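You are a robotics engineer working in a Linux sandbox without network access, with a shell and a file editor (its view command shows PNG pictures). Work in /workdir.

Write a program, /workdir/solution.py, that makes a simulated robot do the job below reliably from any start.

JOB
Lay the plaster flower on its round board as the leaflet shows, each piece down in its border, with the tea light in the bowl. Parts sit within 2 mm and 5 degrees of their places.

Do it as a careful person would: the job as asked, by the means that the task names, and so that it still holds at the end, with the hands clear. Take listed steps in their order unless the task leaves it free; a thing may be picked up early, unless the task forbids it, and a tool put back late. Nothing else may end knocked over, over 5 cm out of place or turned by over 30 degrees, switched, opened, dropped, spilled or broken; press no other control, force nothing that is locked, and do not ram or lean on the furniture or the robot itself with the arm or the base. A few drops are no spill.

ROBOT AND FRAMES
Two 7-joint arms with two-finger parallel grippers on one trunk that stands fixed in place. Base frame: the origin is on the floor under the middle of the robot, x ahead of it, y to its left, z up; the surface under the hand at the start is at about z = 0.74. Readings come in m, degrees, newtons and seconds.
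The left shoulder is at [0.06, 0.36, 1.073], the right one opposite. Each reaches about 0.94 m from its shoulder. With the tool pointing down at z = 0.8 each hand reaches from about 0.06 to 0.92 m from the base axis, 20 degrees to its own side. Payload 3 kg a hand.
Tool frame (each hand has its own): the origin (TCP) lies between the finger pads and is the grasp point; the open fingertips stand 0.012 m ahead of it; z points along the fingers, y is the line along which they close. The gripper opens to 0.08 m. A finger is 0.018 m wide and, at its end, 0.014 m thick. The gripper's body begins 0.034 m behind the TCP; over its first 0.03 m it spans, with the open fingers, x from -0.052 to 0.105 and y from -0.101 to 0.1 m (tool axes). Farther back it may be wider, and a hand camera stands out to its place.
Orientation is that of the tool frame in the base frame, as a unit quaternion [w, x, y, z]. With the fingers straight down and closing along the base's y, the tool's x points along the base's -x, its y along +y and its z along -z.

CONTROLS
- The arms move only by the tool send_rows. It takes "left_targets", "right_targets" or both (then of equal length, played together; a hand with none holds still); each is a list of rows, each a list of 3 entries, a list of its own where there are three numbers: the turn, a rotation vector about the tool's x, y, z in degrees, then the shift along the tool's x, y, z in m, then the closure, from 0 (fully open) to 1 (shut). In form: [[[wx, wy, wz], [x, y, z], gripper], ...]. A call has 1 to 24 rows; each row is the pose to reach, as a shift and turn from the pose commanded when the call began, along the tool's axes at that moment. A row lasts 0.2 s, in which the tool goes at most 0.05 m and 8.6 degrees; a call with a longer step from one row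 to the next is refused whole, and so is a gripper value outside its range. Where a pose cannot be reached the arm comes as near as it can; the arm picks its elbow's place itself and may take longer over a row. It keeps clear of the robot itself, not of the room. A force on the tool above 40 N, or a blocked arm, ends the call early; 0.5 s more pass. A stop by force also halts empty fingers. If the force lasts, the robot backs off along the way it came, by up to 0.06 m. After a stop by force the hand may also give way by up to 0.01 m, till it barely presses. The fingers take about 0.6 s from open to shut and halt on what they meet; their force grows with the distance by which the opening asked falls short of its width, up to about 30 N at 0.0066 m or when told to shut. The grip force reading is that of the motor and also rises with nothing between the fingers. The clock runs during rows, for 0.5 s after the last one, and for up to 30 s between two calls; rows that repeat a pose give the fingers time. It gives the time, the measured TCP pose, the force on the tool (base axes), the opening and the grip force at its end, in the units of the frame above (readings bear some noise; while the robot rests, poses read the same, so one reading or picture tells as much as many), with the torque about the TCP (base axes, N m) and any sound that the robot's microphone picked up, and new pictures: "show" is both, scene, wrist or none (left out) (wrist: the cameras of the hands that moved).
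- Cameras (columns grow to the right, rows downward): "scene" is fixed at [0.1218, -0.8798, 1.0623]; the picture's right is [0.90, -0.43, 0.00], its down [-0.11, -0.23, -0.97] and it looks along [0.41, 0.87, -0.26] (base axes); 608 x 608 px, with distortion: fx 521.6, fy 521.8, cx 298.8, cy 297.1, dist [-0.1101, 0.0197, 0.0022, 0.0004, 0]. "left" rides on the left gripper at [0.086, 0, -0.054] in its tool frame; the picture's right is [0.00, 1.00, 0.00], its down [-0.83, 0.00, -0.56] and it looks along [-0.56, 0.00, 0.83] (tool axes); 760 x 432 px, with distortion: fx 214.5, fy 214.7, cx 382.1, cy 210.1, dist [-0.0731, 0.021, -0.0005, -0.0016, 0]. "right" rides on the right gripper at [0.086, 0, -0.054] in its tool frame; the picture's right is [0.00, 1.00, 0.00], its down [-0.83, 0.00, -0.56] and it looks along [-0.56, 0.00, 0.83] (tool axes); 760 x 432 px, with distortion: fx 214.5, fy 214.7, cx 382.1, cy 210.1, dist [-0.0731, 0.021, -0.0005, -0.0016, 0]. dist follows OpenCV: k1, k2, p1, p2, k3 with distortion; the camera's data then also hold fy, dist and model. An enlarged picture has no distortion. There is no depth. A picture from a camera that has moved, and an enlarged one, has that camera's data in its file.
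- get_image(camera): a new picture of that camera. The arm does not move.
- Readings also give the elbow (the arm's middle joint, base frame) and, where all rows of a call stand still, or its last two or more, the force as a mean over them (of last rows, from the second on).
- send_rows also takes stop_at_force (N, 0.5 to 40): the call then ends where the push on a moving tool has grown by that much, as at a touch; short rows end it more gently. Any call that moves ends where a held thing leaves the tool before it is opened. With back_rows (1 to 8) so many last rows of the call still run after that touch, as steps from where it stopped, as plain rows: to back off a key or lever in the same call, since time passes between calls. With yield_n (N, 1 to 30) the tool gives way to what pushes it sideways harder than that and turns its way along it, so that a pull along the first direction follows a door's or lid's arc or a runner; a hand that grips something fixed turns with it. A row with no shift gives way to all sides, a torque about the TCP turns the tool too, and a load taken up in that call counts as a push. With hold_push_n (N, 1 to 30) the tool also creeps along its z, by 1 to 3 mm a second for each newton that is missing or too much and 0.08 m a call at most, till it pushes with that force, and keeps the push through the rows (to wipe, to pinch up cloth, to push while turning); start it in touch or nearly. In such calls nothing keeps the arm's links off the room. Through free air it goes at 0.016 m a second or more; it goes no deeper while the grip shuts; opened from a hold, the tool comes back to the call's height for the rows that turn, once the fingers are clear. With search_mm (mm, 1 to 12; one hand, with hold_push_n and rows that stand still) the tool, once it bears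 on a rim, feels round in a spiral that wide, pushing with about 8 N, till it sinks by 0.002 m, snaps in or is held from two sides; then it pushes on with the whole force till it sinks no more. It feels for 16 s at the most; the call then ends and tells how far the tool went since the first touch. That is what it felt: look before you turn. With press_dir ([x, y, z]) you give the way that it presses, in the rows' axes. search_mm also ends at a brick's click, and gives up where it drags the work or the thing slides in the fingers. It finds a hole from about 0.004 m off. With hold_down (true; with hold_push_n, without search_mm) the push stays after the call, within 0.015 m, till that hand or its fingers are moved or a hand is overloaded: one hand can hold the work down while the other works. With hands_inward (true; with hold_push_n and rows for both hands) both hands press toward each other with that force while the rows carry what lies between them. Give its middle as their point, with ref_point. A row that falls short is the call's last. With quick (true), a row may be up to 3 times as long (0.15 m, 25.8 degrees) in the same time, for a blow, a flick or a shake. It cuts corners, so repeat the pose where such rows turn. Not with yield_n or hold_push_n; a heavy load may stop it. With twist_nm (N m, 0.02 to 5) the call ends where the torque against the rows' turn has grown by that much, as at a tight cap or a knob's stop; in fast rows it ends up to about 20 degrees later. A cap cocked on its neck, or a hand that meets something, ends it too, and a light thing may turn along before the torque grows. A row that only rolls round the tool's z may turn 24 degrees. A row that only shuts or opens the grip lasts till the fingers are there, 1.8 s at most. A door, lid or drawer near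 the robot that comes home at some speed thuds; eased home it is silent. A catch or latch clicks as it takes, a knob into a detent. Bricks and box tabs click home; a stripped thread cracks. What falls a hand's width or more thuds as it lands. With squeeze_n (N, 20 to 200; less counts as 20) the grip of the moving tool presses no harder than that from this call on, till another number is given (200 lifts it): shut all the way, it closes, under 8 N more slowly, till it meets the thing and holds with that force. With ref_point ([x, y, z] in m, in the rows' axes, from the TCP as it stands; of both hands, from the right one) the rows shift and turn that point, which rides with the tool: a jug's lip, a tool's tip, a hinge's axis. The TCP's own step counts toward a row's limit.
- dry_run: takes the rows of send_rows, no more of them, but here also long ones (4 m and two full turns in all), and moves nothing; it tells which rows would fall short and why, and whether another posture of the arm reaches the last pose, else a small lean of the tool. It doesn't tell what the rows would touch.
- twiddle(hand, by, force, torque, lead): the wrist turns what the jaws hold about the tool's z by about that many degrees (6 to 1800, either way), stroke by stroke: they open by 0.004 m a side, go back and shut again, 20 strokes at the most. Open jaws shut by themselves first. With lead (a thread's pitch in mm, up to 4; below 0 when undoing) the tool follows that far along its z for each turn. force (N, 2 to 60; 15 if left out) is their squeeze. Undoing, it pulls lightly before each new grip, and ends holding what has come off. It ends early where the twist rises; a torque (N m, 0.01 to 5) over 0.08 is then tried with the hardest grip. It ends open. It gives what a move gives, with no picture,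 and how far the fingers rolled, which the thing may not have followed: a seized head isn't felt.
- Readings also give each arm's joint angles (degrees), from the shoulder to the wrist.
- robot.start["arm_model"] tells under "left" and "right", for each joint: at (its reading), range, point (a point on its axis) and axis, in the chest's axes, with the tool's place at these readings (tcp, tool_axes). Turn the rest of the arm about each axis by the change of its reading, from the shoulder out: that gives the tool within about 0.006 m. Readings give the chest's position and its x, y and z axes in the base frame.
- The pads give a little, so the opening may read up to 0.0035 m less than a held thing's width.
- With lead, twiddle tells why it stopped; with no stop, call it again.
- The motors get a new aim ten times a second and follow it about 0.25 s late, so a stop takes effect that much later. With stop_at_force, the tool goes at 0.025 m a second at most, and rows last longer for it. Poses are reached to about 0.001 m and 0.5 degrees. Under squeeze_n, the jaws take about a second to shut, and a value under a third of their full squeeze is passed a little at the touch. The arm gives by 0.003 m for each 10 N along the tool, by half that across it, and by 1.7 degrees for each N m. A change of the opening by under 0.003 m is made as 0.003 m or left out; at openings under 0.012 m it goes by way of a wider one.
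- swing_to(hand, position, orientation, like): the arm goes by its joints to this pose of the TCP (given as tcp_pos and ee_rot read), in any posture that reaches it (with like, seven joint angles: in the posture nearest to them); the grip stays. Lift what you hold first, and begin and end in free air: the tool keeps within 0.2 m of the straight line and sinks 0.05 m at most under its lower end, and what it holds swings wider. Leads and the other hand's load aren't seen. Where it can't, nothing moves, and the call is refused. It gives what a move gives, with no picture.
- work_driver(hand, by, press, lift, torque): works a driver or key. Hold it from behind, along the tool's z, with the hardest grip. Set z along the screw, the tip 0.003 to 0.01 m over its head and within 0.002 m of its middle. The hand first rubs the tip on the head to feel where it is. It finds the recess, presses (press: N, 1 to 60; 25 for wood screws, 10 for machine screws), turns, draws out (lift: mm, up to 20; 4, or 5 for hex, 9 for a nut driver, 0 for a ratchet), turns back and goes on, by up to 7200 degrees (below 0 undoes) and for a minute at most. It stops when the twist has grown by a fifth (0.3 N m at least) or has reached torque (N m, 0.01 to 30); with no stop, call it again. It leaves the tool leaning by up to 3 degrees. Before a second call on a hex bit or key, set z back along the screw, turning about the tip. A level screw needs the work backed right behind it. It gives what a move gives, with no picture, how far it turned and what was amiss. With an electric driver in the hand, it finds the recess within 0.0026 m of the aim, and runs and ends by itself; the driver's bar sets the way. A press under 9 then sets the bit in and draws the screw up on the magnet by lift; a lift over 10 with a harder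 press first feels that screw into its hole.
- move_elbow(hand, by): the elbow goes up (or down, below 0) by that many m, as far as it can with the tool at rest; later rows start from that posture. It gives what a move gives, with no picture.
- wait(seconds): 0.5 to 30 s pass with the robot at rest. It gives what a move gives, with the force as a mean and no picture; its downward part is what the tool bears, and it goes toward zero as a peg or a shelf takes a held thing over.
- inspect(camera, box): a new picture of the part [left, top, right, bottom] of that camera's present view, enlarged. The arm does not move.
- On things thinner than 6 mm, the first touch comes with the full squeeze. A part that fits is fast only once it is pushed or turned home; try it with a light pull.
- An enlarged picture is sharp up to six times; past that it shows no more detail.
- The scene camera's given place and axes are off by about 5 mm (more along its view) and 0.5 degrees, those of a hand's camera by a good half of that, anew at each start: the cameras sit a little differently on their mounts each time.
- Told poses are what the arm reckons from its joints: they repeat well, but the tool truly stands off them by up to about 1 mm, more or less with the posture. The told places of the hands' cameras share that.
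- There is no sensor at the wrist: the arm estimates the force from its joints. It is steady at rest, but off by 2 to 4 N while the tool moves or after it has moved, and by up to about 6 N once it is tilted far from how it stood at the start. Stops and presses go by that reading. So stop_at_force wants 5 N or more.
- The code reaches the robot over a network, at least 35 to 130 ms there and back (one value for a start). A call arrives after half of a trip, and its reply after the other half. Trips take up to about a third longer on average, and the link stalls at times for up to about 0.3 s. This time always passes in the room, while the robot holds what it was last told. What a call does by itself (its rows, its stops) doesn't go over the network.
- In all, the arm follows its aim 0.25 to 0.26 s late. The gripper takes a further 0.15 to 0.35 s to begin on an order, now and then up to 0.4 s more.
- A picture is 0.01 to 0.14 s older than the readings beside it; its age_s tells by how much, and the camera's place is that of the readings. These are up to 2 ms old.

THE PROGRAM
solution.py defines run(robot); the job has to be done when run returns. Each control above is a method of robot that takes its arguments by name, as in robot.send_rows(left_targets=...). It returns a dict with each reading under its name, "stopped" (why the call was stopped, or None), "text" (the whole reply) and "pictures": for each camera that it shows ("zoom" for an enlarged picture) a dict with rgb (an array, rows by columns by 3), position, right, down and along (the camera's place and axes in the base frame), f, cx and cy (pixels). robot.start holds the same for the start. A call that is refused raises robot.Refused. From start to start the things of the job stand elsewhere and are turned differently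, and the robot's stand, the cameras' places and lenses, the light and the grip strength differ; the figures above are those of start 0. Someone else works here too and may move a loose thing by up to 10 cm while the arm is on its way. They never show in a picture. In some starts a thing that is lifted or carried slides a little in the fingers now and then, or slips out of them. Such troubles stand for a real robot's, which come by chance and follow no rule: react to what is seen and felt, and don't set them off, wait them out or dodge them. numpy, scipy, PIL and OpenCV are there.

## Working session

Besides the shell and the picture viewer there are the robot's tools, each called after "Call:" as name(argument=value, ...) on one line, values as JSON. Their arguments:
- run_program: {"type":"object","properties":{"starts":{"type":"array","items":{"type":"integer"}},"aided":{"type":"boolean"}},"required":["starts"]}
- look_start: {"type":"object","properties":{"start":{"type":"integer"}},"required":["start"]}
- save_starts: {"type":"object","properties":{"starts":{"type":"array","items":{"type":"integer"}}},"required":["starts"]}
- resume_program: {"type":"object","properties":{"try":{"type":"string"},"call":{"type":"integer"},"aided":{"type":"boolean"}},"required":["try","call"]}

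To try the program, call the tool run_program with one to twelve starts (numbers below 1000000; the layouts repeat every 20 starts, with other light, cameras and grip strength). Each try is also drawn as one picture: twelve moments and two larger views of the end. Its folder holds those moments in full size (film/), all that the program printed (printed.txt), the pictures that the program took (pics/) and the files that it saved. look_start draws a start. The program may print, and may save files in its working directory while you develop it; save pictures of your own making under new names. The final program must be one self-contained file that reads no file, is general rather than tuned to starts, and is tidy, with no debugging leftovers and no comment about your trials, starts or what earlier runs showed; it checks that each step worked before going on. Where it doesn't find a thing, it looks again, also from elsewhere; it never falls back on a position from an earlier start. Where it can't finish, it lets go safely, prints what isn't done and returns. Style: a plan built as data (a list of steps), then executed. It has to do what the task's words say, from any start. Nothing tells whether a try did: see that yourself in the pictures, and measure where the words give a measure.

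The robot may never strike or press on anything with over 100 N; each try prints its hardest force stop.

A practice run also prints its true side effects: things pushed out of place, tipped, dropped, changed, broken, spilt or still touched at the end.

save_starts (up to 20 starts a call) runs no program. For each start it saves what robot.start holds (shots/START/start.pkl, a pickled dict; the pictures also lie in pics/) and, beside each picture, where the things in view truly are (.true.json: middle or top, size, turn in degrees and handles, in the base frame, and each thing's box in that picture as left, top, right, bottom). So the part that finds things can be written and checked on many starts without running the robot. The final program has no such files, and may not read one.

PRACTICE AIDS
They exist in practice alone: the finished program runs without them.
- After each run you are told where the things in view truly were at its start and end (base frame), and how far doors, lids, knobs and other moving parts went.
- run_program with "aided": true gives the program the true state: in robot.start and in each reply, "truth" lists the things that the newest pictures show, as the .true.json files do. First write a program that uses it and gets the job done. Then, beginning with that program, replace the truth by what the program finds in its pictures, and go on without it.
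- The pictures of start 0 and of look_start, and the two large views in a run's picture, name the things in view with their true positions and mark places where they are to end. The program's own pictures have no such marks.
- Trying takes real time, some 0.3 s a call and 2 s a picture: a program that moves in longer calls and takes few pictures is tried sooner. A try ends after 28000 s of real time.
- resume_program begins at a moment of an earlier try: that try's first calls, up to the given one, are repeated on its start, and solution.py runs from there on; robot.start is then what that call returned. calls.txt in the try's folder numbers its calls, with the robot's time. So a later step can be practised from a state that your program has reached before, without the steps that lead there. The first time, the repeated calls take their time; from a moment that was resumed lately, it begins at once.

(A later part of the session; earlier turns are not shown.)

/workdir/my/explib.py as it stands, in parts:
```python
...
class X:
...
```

```bash
cd /workdir; ls runs/003_start0; cat > my/mont.py <<'E'
import pickle,sys,numpy as np,cv2
def mont(ims,cols,path,labels=None,scale=1):
    H=max(i.shape[0] for i in ims); W=max(i.shape[1] for i in ims); out=[]
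    for k,i in enumerate(ims):
        c=np.zeros((H,W,3),np.uint8); c[:i.shape[0],:i.shape[1]]=i if i.ndim==3 else i[...,None]
        if labels: cv2.putText(c,str(labels[k]),(5,22),0,0.7,(255,255,0),2)
        out.append(c)
    while len(out)%cols: out.append(np.zeros_like(out[0]))
    M=np.vstack([np.hstack(out[i:i+cols]) for i in range(0,len(out),cols)])
    if scale!=1: M=cv2.resize(M,None,fx=scale,fy=scale,interpolation=cv2.INTER_AREA)
    cv2.imwrite(path,M[...,::-1])
E
cd my; python3 -c "
from mont import *
L=pickle.load(open('../runs/003_start0/log.pkl','rb'))
for i,l in enumerate(L): print(i,l['tag'],l['pic']['f'])
mont([l['pic']['rgb'] for l in L[8:16]],2,'a.png',[l['tag'] for l in L[8:16]])
mont([l['pic']['rgb'][:434] for l in L[16:28]],3,'b.png',[l['tag'] for l in L[16:28]],0.85)
mont([l['pic']['rgb'][:434] for l in L[28:41]],3,'c.png',[l['tag'] for l in L[28:41]],0.8)
mont([l['pic']['rgb'][::-1,::-1] for l in L[41:]],3,'d.png',None,0.8)
"
```

```text
calls.txt
film
film.png
log.pkl
pics
printed.txt
solution.py
0 board 0.98 0 396.2
1 board 0.9 0 339.2
2 board 0.9 45 339.2
3 board 0.9 -45 337.9
4 board 0.9 -90 339.2
5 board 0.9 -135 339.2
6 board 0.9 -45 320.9
7 board 0.86 0 308.5
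8 ring 522.4
9 ring obl 663.1
10 leafslot 519.9
11 leafslot obl 663.1
12 petalslot 519.6
13 petalslot obl 663.1
14 petalslot 516.9
15 petalslot obl 663.1
16 opetal 0 0.086 596.0
17 opetal 0 0 843.5
18 opetal -90 0 851.7
19 opetal scene 6062.6
20 gleaf 0 0.086 592.5
21 gleaf 0 0 843.5
22 gleaf -90 0 844.4
23 gleaf scene 5555.0
24 tea 0 0.086 600.1
25 tea 0 0 844.4
26 tea -90 0 852.6
27 tea scene 6479.1
28 board scene 4653.2
29 bowl 0 0.086 604.2
30 bowl 0 0 851.7
31 bowl 0 -0.08 1258.6
32 bowl scene 7543.1
33 ppetal 0 0.086 608.5
34 ppetal 0 0 852.6
35 ppetal 0 -0.08 1258.6
36 ppetal scene 7543.1
37 yleaf 0 0.086 604.2
38 yleaf 0 0 844.4
39 yleaf 0 -0.08 1260.5
40 yleaf scene 7543.1
41 leaflet 1685.3
42 leaflet 2095.7
43 leaflet 2127.9
44 leaflet 1681.7
45 leaflet 2245.4
46 leaflet 2282.4
47 leaflet 1671.0
48 leaflet 2025.1
49 leaflet 2061.3
```

View /workdir/my/a.png

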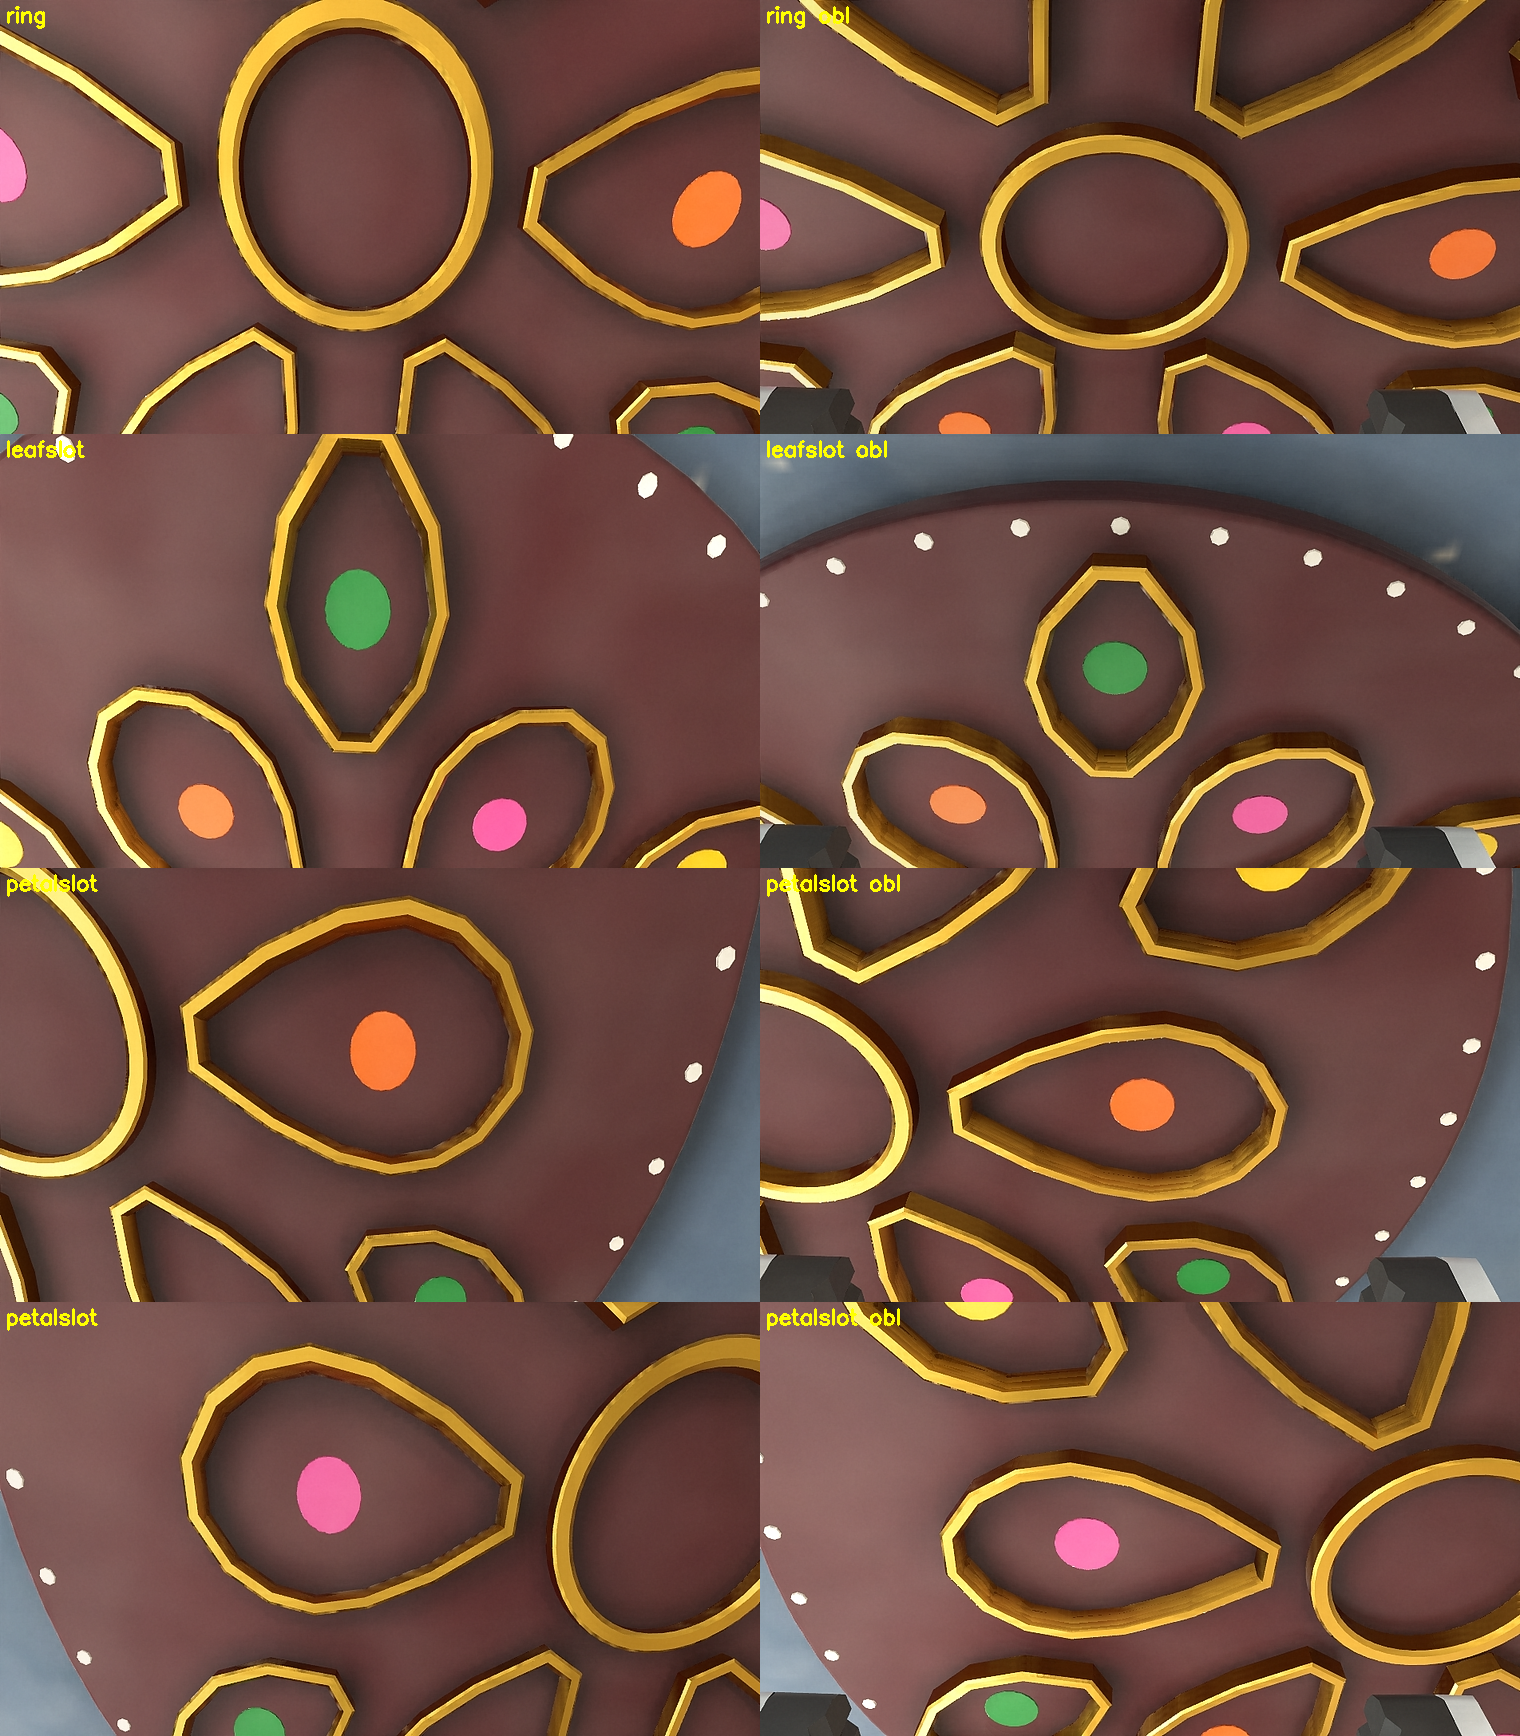

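View /workdir/my/b.png

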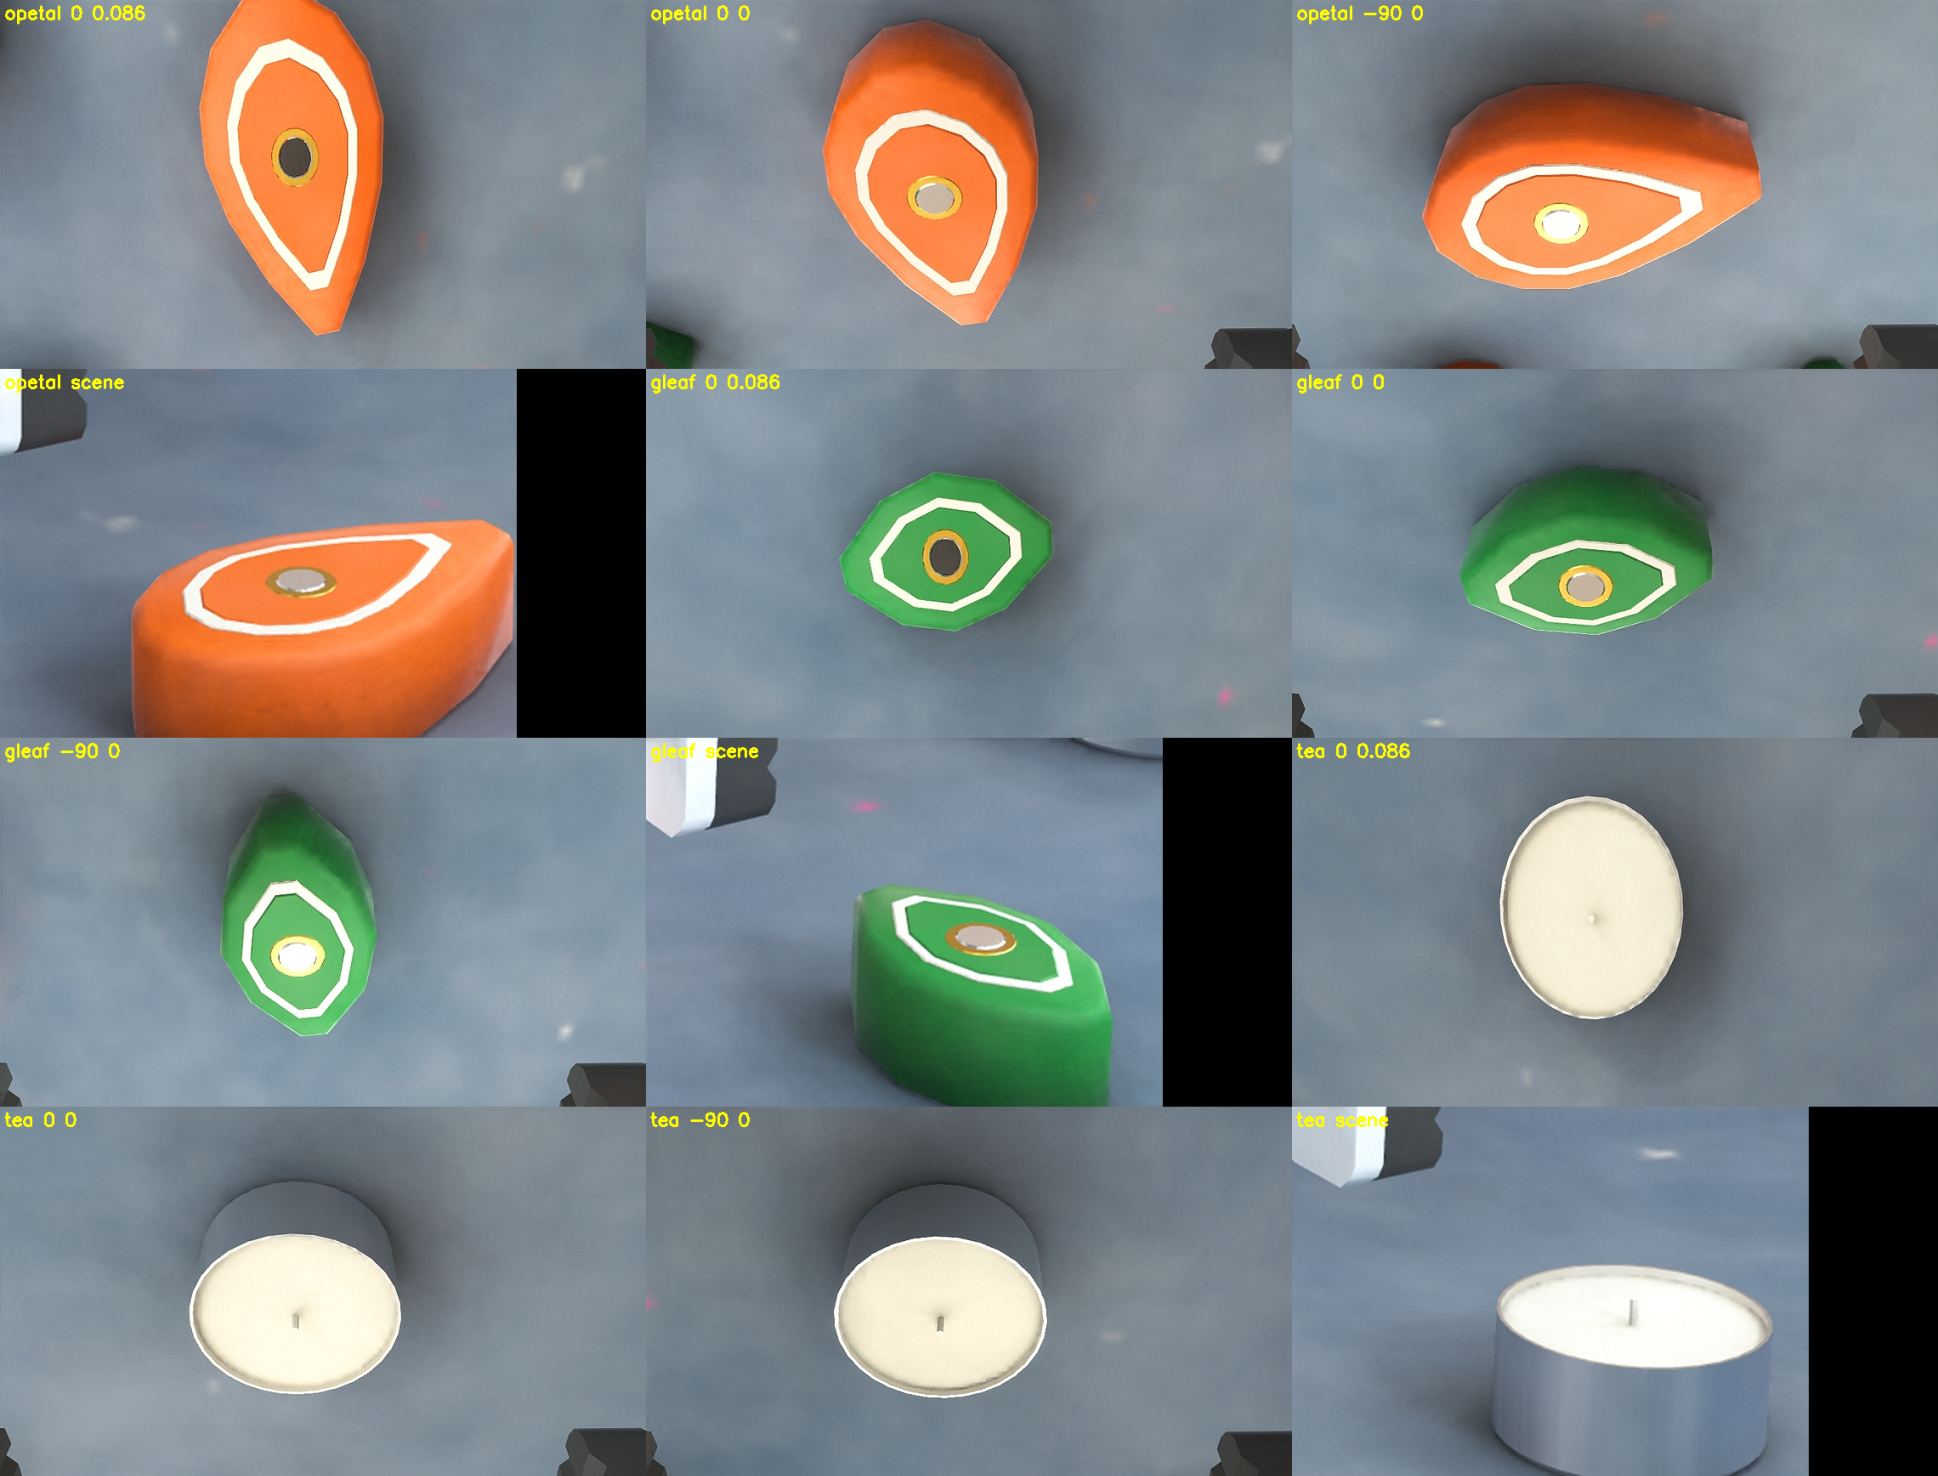

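View /workdir/my/c.png

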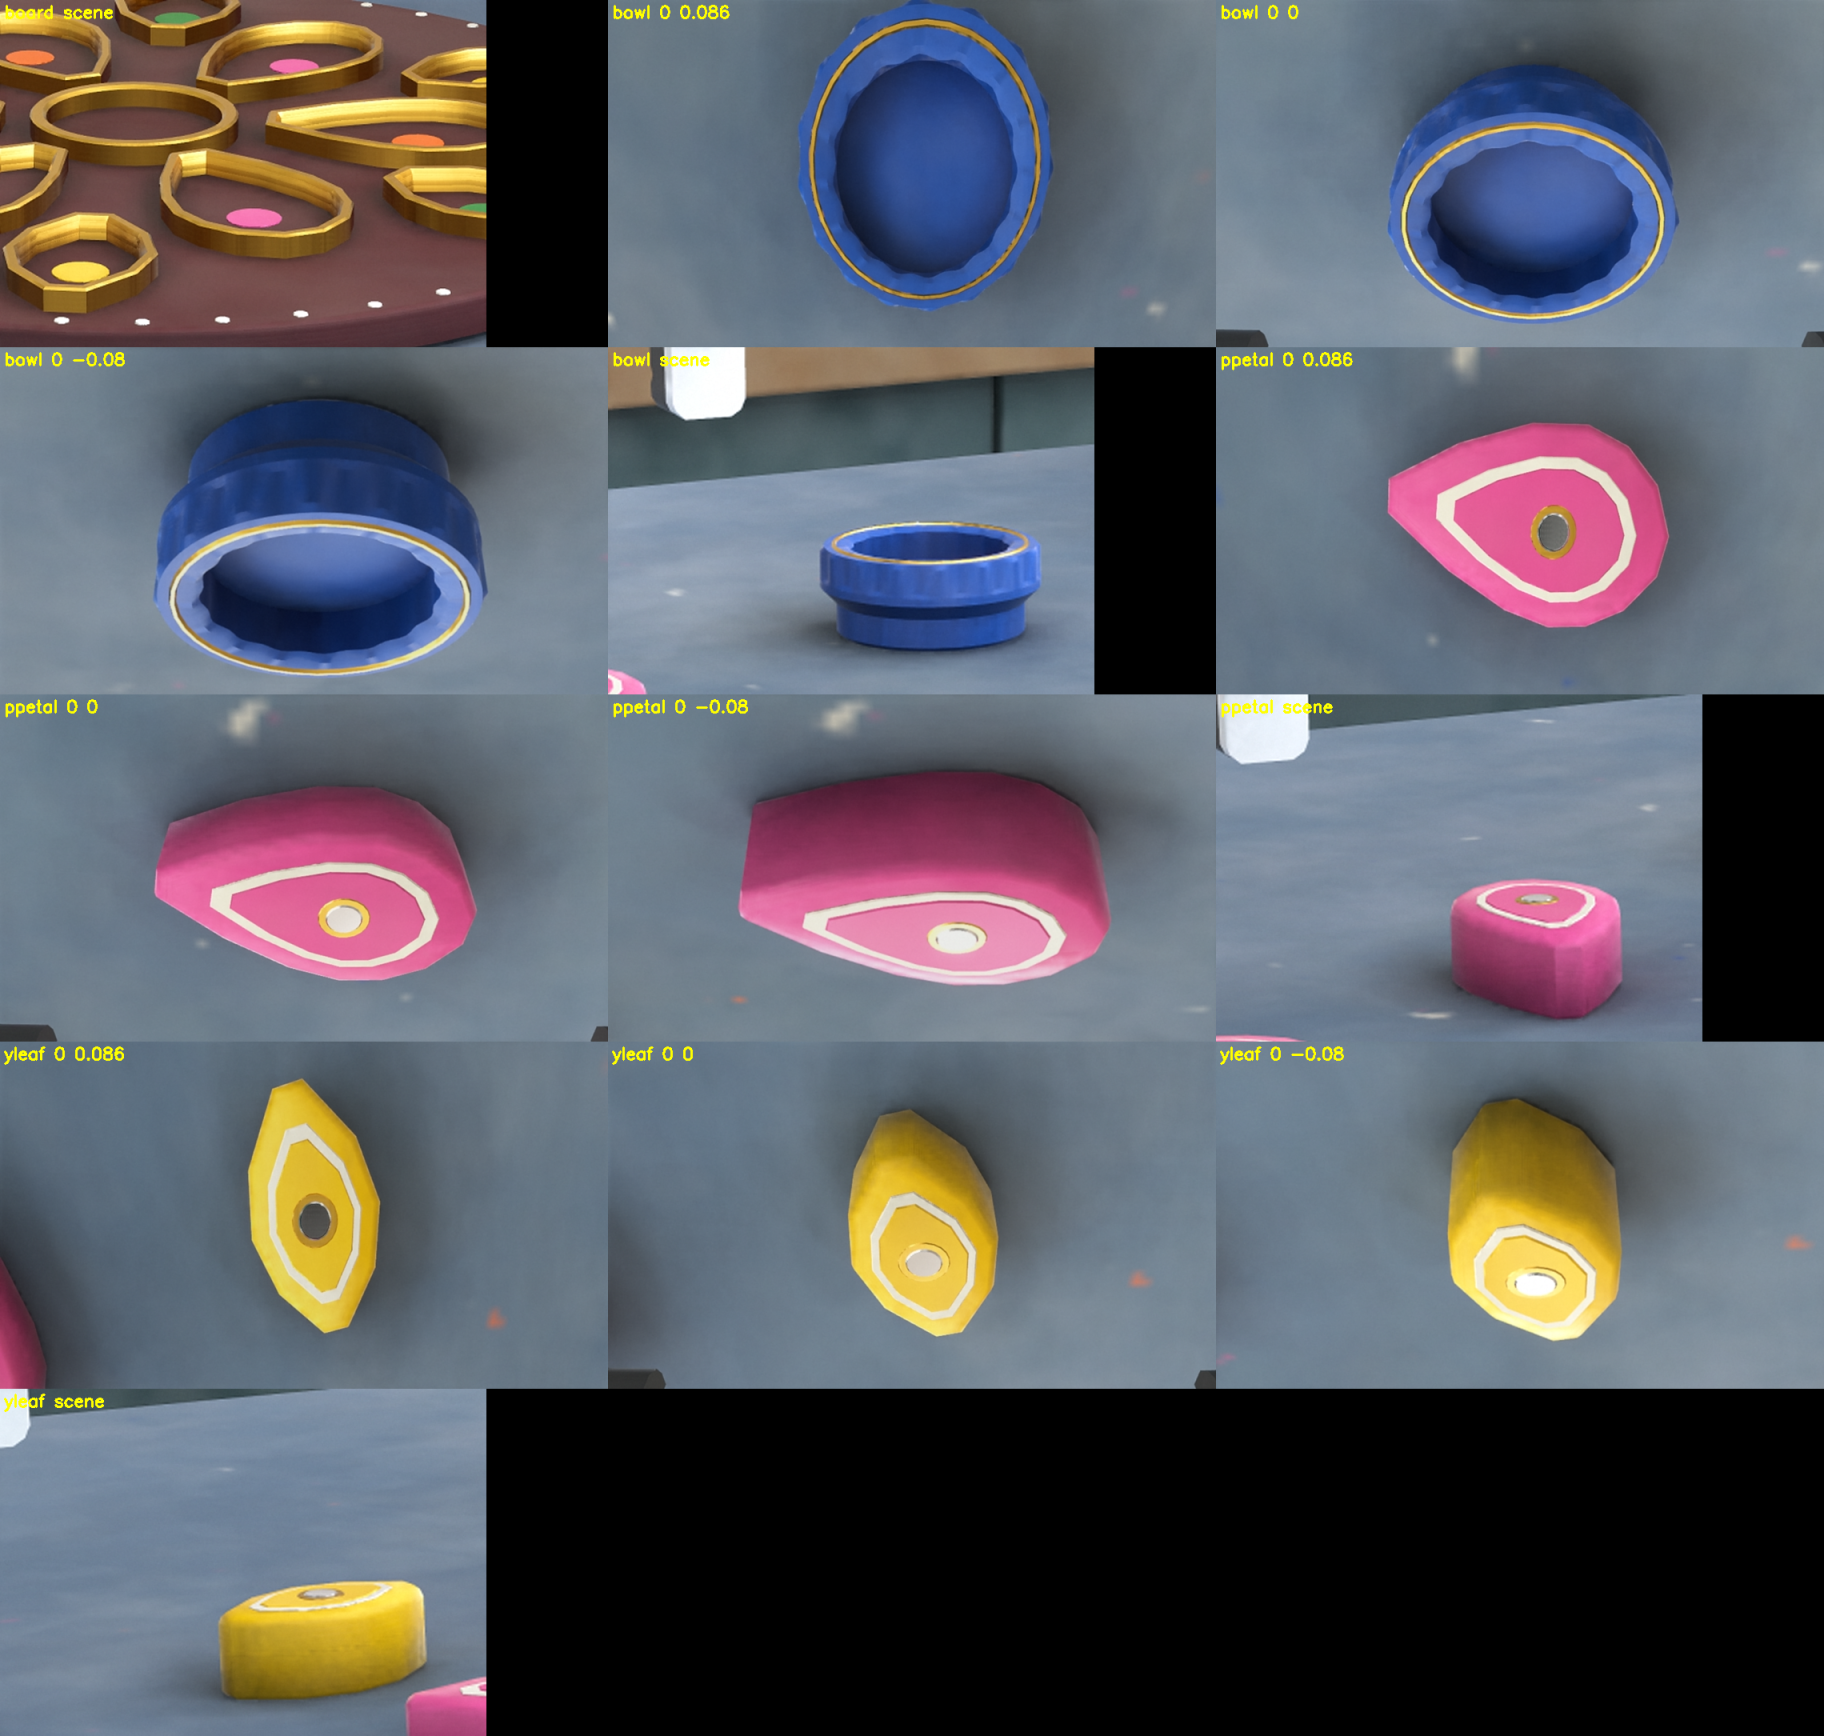

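View /workdir/my/d.png

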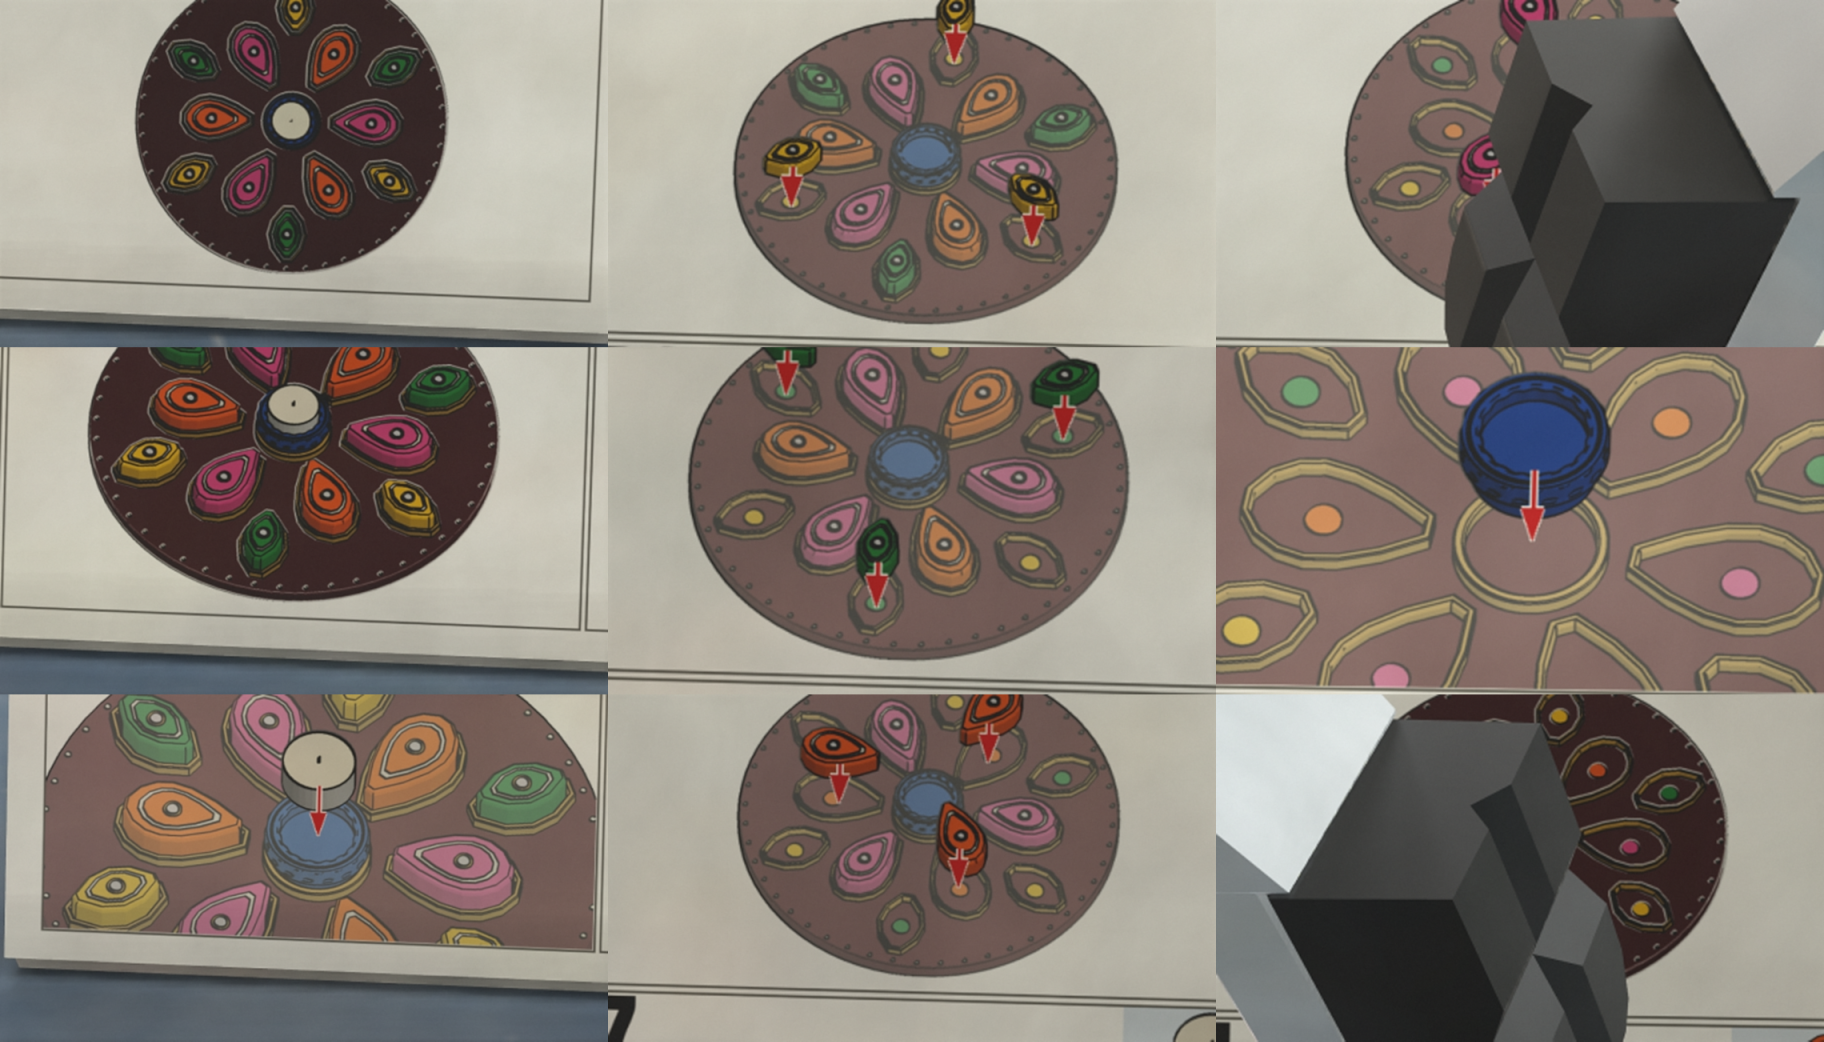

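```bash
cd /workdir/my; cat > ba.py <<'E'
from mont import *
from scipy.spatial.transform import Rotation as Rot
from scipy.optimize import least_squares
L=pickle.load(open('../runs/003_start0/log.pkl','rb'))
def camR(p):
    M=np.c_[p['right'],p['down'],p['along']]; U,_,V=np.linalg.svd(M); return U@V
def back(p,uv,z):
    d=np.c_[(uv[:,0]-p['cx'])/p['f'],(uv[:,1]-p['cy'])/p['f'],np.ones(len(uv))]@camR(p).T
    return p['position']+d*((z-p['position'][2])/d[:,2])[:,None]
obs=[]
B=np.array([0.541,-0.016])
for k,l in enumerate(L[:16]):
    p=l['pic']; im=p['rgb'].astype(np.float32)
    v=im.max(2); m=(v>150).astype(np.uint8)
    m|=((im[...,1]>im[...,0]+35)&(im[...,1]>im[...,2]+20)).astype(np.uint8)
    n,lab,st,ce=cv2.connectedComponentsWithStats(m)
    for i in range(1,n):
        x,y,w,h,a=st[i]
        if x<4 or y<4 or x+w>im.shape[1]-4 or y+h>im.shape[0]-4 or a<6: continue
        sl=np.s_[y-3:y+h+3,x-3:x+w+3]; mm=(lab[sl]==i).astype(np.uint8); dil=cv2.dilate(mm,np.ones((5,5)))
        sub=im[sl]; bg=np.median(sub[dil==0],0); er=cv2.erode(mm,np.ones((3,3))); fg=np.median(sub[(er if er.any() else mm)>0],0)
        al=np.clip((sub-bg)@(fg-bg)/((fg-bg)@(fg-bg)),0,1)*dil
        al=np.clip((al-0.5)*2+0.5,0,1)
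        yy,xx=np.mgrid[sl]; P=back(p,np.c_[xx.ravel(),yy.ravel()],0.75)
        dep=(P-p['position'])@p['along']; wt=al.ravel()*dep**3/p['f']**2/(p['position'][2]-0.75)
        c=(P*wt[:,None]).sum(0)/wt.sum(); dia=2*np.sqrt(wt.sum()/np.pi)
        sd=np.sqrt(np.linalg.eigvalsh(np.cov(P[:,:2].T,aweights=wt+1e-20)))
        if sd[1]>1.25*sd[0] or 4*sd[1]>1.2*dia: continue
        r=np.linalg.norm(c[:2]-B); ang=np.degrees(np.arctan2(*(c[:2]-B)[::-1]))+3
        if r>0.146: continue
        q=(c-p['position'])@camR(p); uv=q[:2]/q[2]
        if k==1: print(round(r*1e3,1),round(ang,1),round(dia*1e3,2),fg)
        obs.append((k,r,ang,dia,uv))
pickle.dump(obs,open('obs.pkl','wb'))
E
python3 ba.py | sort -k1,1n -k2,2n
```

```text
70.4 91.2 13.91 [243. 120.  55.]
71.9 27.0 13.93 [235.  97. 151.]
74.4 154.2 13.85 [234.  90. 149.]
77.4 -33.8 13.83 [244.  129.   67.5]
79.6 -147.0 13.76 [246. 133.  71.]
81.2 -90.9 13.75 [244. 123. 170.]
104.4 59.3 13.82 [ 60. 143.  67.]
105.8 122.2 13.92 [241. 200.  49.]
108.3 -2.7 13.97 [239. 197.  46.]
113.7 -61.9 13.66 [ 92. 169.  97.]
114.9 -119.1 13.74 [246. 215.  91.]
137.2 75.1 3.67 [237. 226. 208.]
137.2 82.9 3.37 [236. 226. 212.]
137.3 67.3 3.54 [242.5 231.5 215.5]
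137.4 90.6 3.58 [247. 236. 221.]
137.5 51.7 3.57 [233.5 221.  205.5]
137.6 98.5 3.48 [238.  228.  211.5]
137.8 44.0 3.6 [240. 227. 213.]
137.9 106.2 3.54 [239. 230. 213.]
138.1 36.2 3.61 [236. 223. 208.]
138.3 114.0 3.47 [239.  230.  213.5]
138.7 28.5 3.76 [243. 230. 217.]
139.0 121.7 3.32 [209. 198. 176.]
139.1 20.8 3.57 [238. 225. 214.]
139.3 129.4 3.58 [236.5 227.  207. ]
139.8 13.2 3.55 [253.  236.5 224.5]
139.8 137.0 3.58 [240.  230.5 212. ]
140.4 5.4 3.6 [250. 235. 221.]
142.6 -17.2 3.28 [255.  247.  238.5]
143.3 -24.6 3.41 [255.  247.  234.5]/workdir/my/ba.py:22: RuntimeWarning: invalid value encountered in divide
  al=np.clip((sub-bg)@(fg-bg)/((fg-bg)@(fg-bg)),0,1)*dil
```

```bash
cd /workdir/my; cat > ba2.py <<'E'
from mont import *
from scipy.spatial.transform import Rotation as Rot
from scipy.optimize import least_squares
L=pickle.load(open('../runs/003_start0/log.pkl','rb')); obs=pickle.load(open('obs.pkl','rb'))
def camR(p):
    M=np.c_[p['right'],p['down'],p['along']]; U,_,V=np.linalg.svd(M); return U@V
O=[]
for k,r,a,d,uv in obs:
    if not np.isfinite(r): continue
    if d<0.005 and r>0.13: O.append((k,2,np.round(a/7.5)*7.5,*uv))
    elif 0.012<d<0.015 and r<0.09: O.append((k,0,np.round((a-30)/60)*60+30,*uv))
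    elif 0.012<d<0.015: O.append((k,1,np.round(a/60)*60,*uv))
O=np.array(O); K=O[:,0].astype(int); T=O[:,1].astype(int)
print(np.bincount(K))
Rc=np.array([camR(l['pic']) for l in L]); Pc=np.array([l['pic']['position'] for l in L]); F=np.array([l['pic']['f'] for l in L])
def res(x,per=None):
    rad=x[:3][T]; z=x[3]+np.where(T==2,x[13],0); a=np.radians(O[:,2]+x[6])
    P=np.c_[x[4]+rad*np.cos(a),x[5]+rad*np.sin(a),z]
    q=np.einsum('ni,nij->nj',P-Pc[K],Rc[K])
    q=Rot.from_rotvec(x[7:10]).inv().apply(q-x[10:13])
    if per is not None:
        per=per.reshape(-1,6); q=Rot.from_rotvec(per[K,:3]).apply(q)+per[K,3:]
    return ((q[:,:2]/q[:,2:]*(1+x[14])+x[15:17]/F[K,None]-O[:,3:5])*F[K,None]).ravel()
x0=np.array([.076,.11,.141,.75,.541,-.016,-3,0,0,0,0,0,0,0,0,0,0])
s=least_squares(res,x0,loss='soft_l1',f_scale=.5,x_scale='jac'); np.set_printoptions(precision=5,suppress=True)
print(s.x, np.median(abs(s.fun)))
def r2(y): return np.r_[res(y[:17],y[17:]),(y[17:].reshape(-1,6)/([.0005]*3+[.0004]*3)).ravel()*.15]
s=least_squares(r2,np.r_[s.x,np.zeros(96)],loss='soft_l1',f_scale=.3,x_scale='jac')
print(s.x[:17], np.median(abs(s.fun[:-96])));print(s.x[17:].reshape(-1,6)*1000)
pickle.dump(s.x,open('ba.pkl','wb'))
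E
python3 ba2.py
```

```text
[32 30 35 26 24 28 23 25  1  1  5  9  5  8  1  2]
[ 0.07598  0.10998  0.14303  0.75579  0.53973 -0.01759 -2.73995  0.00102
 -0.00058 -0.00358  0.00394  0.00415 -0.00537 -0.00011  0.00068 -0.29208
 -0.0538 ] 0.1720280570999463
[ 0.07606  0.1101   0.14316  0.75253  0.53977 -0.0177  -2.69556  0.00059
  0.00056 -0.00369  0.00365  0.00202 -0.00278 -0.00002  0.00078 -0.39962
 -0.67452] 0.04405504270309324
[[ 0.04797  0.12677 -0.02613  0.11017  0.2939   0.03104]
 [ 0.12742  0.23076 -0.19879  0.07705  0.31674 -0.01405]
 [-0.28926  0.11341  0.09635  0.04467  0.12166 -0.07774]
 [ 0.15506  0.10568 -0.0361   0.27627  0.02885  0.02671]
 [-0.1897   0.05004 -0.24527 -0.05909 -0.05734 -0.14052]
 [-0.24109 -0.38529 -0.0867  -0.03636 -0.0018   0.23464]
 [ 0.07868 -0.07168 -0.38514  0.07977 -0.0512   0.18925]
 [ 0.19602  0.0675   0.1114  -0.16045 -0.03421 -0.06341]
 [ 0.0237  -0.00692 -0.01968 -0.06056 -0.11395 -0.03306]
 [-0.01417  0.00759  0.00645  0.02514  0.06136 -0.01677]
 [-0.01441 -0.08654  0.14009  0.09016 -0.05255  0.06213]
 [-0.12056  0.03359  0.493    0.10948 -0.10115  0.05088]
 [ 0.11995 -0.0621   0.04379 -0.1985  -0.12813 -0.11963]
 [ 0.05581 -0.08104  0.03378 -0.2288  -0.19383 -0.17971]
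 [ 0.00054 -0.01355 -0.00895 -0.07729  0.001   -0.00614]
 [ 0.04953 -0.04648  0.09878  0.00838 -0.05702  0.06299]]
```

```bash
cd /workdir/my; cat > geo.py <<'E'
from mont import *
from scipy.spatial.transform import Rotation as Rot
from scipy.optimize import least_squares, minimize
L=pickle.load(open('../runs/003_start0/log.pkl','rb')); X=pickle.load(open('ba.pkl','rb'))
def camR(p):
    M=np.c_[p['right'],p['down'],p['along']]; U,_,V=np.linalg.svd(M); return U@V
def proj(k,P,cal=True):
    p=L[k]['pic']; q=(P-p['position'])@camR(p)
    if L[k]['cam']=='right':
        q=(q-X[10:13])@Rot.from_rotvec(X[7:10]).as_matrix()
        if k<16: per=X[17:].reshape(-1,6)[k]; q=q@Rot.from_rotvec(per[:3]).as_matrix().T+per[3:]
        return q[...,:2]/q[...,2:]*(1+X[14])*p['f']+X[15:17]+[p['cx'],p['cy']]
    return q[...,:2]/q[...,2:]*p['f']+[p['cx'],p['cy']]
def ortho(k,c,z,hw,hh,res,yaw=0):
    u,v=np.meshgrid(np.arange(-hw,hw+res/2,res),np.arange(hh,-hh-res/2,-res)); a=np.radians(yaw)
    P=np.stack([c[0]+u*np.cos(a)-v*np.sin(a),c[1]+u*np.sin(a)+v*np.cos(a),z+0*u],-1)
    uv=proj(k,P).astype(np.float32); return cv2.remap(L[k]['pic']['rgb'],uv[...,0],uv[...,1],cv2.INTER_CUBIC)
def hp(i):
    g=i.astype(np.float32).mean(2); return cv2.GaussianBlur(g,(0,0),1)-cv2.GaussianBlur(g,(0,0),8)
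def height(ks,c,hw,hh,zs,res=.0002,yaw=0,f=hp):
    sc=[]
    for z in zs:
        I=[f(ortho(k,c,z,hw,hh,res,yaw)) for k in ks]; I=[(i-i.mean())/i.std() for i in I]
        sc.append(np.mean([np.mean(a*b) for n,a in enumerate(I) for b in I[:n]]))
    return zs[np.argmax(sc)],max(sc)
if __name__=='__main__':
    print('board',X[3])
    zs=np.arange(.735,.77,.0001)
    print('table',height([16,17],[.425,-.245],.012,.012,zs),height([10,11],[.385,.035],.006,.006,zs),height([16,17,18],[.425,-.245],.012,.012,zs))
    wh=lambda i:(i[...,2].astype(np.float32)>190)*1.
    print('petal',height([16,17,18],[.424,-.295],.03,.02,zs,f=wh),height([16,17],[.424,-.295],.03,.02,zs,f=wh))
    print('leaf',height([20,21,22],[.484,-.379],.02,.02,zs,f=wh),height([20,21],[.484,-.379],.02,.02,zs,f=wh))
    print('tea',height([24,25,26],[.58,-.292],.025,.025,zs,f=lambda i:(i[...,0].astype(np.float32)>170)*1.))
    mont([ortho(k,[.425,-.28],.7425,.06,.06,.0003) for k in (16,17,18)],3,'a.png')
E
python3 geo.py
```

```text
board 0.7525270166289562
table (np.float64(0.7405999999999994), np.float32(0.519628)) (np.float64(0.735), np.float32(nan)) (np.float64(0.735), np.float32(nan))
petal (np.float64(0.7585999999999974), np.float64(0.850552553575367)) (np.float64(0.7589999999999973), np.float64(0.9223269517654432))
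leaf (np.float64(0.7586999999999974), np.float64(0.8004901230323154)) (np.float64(0.7587999999999974), np.float64(0.9225211937240574))
tea (np.float64(0.7583999999999974), np.float64(0.9586949679645729))/workdir/my/geo.py:23: RuntimeWarning: invalid value encountered in divide
  I=[f(ortho(k,c,z,hw,hh,res,yaw)) for k in ks]; I=[(i-i.mean())/i.std() for i in I]
```

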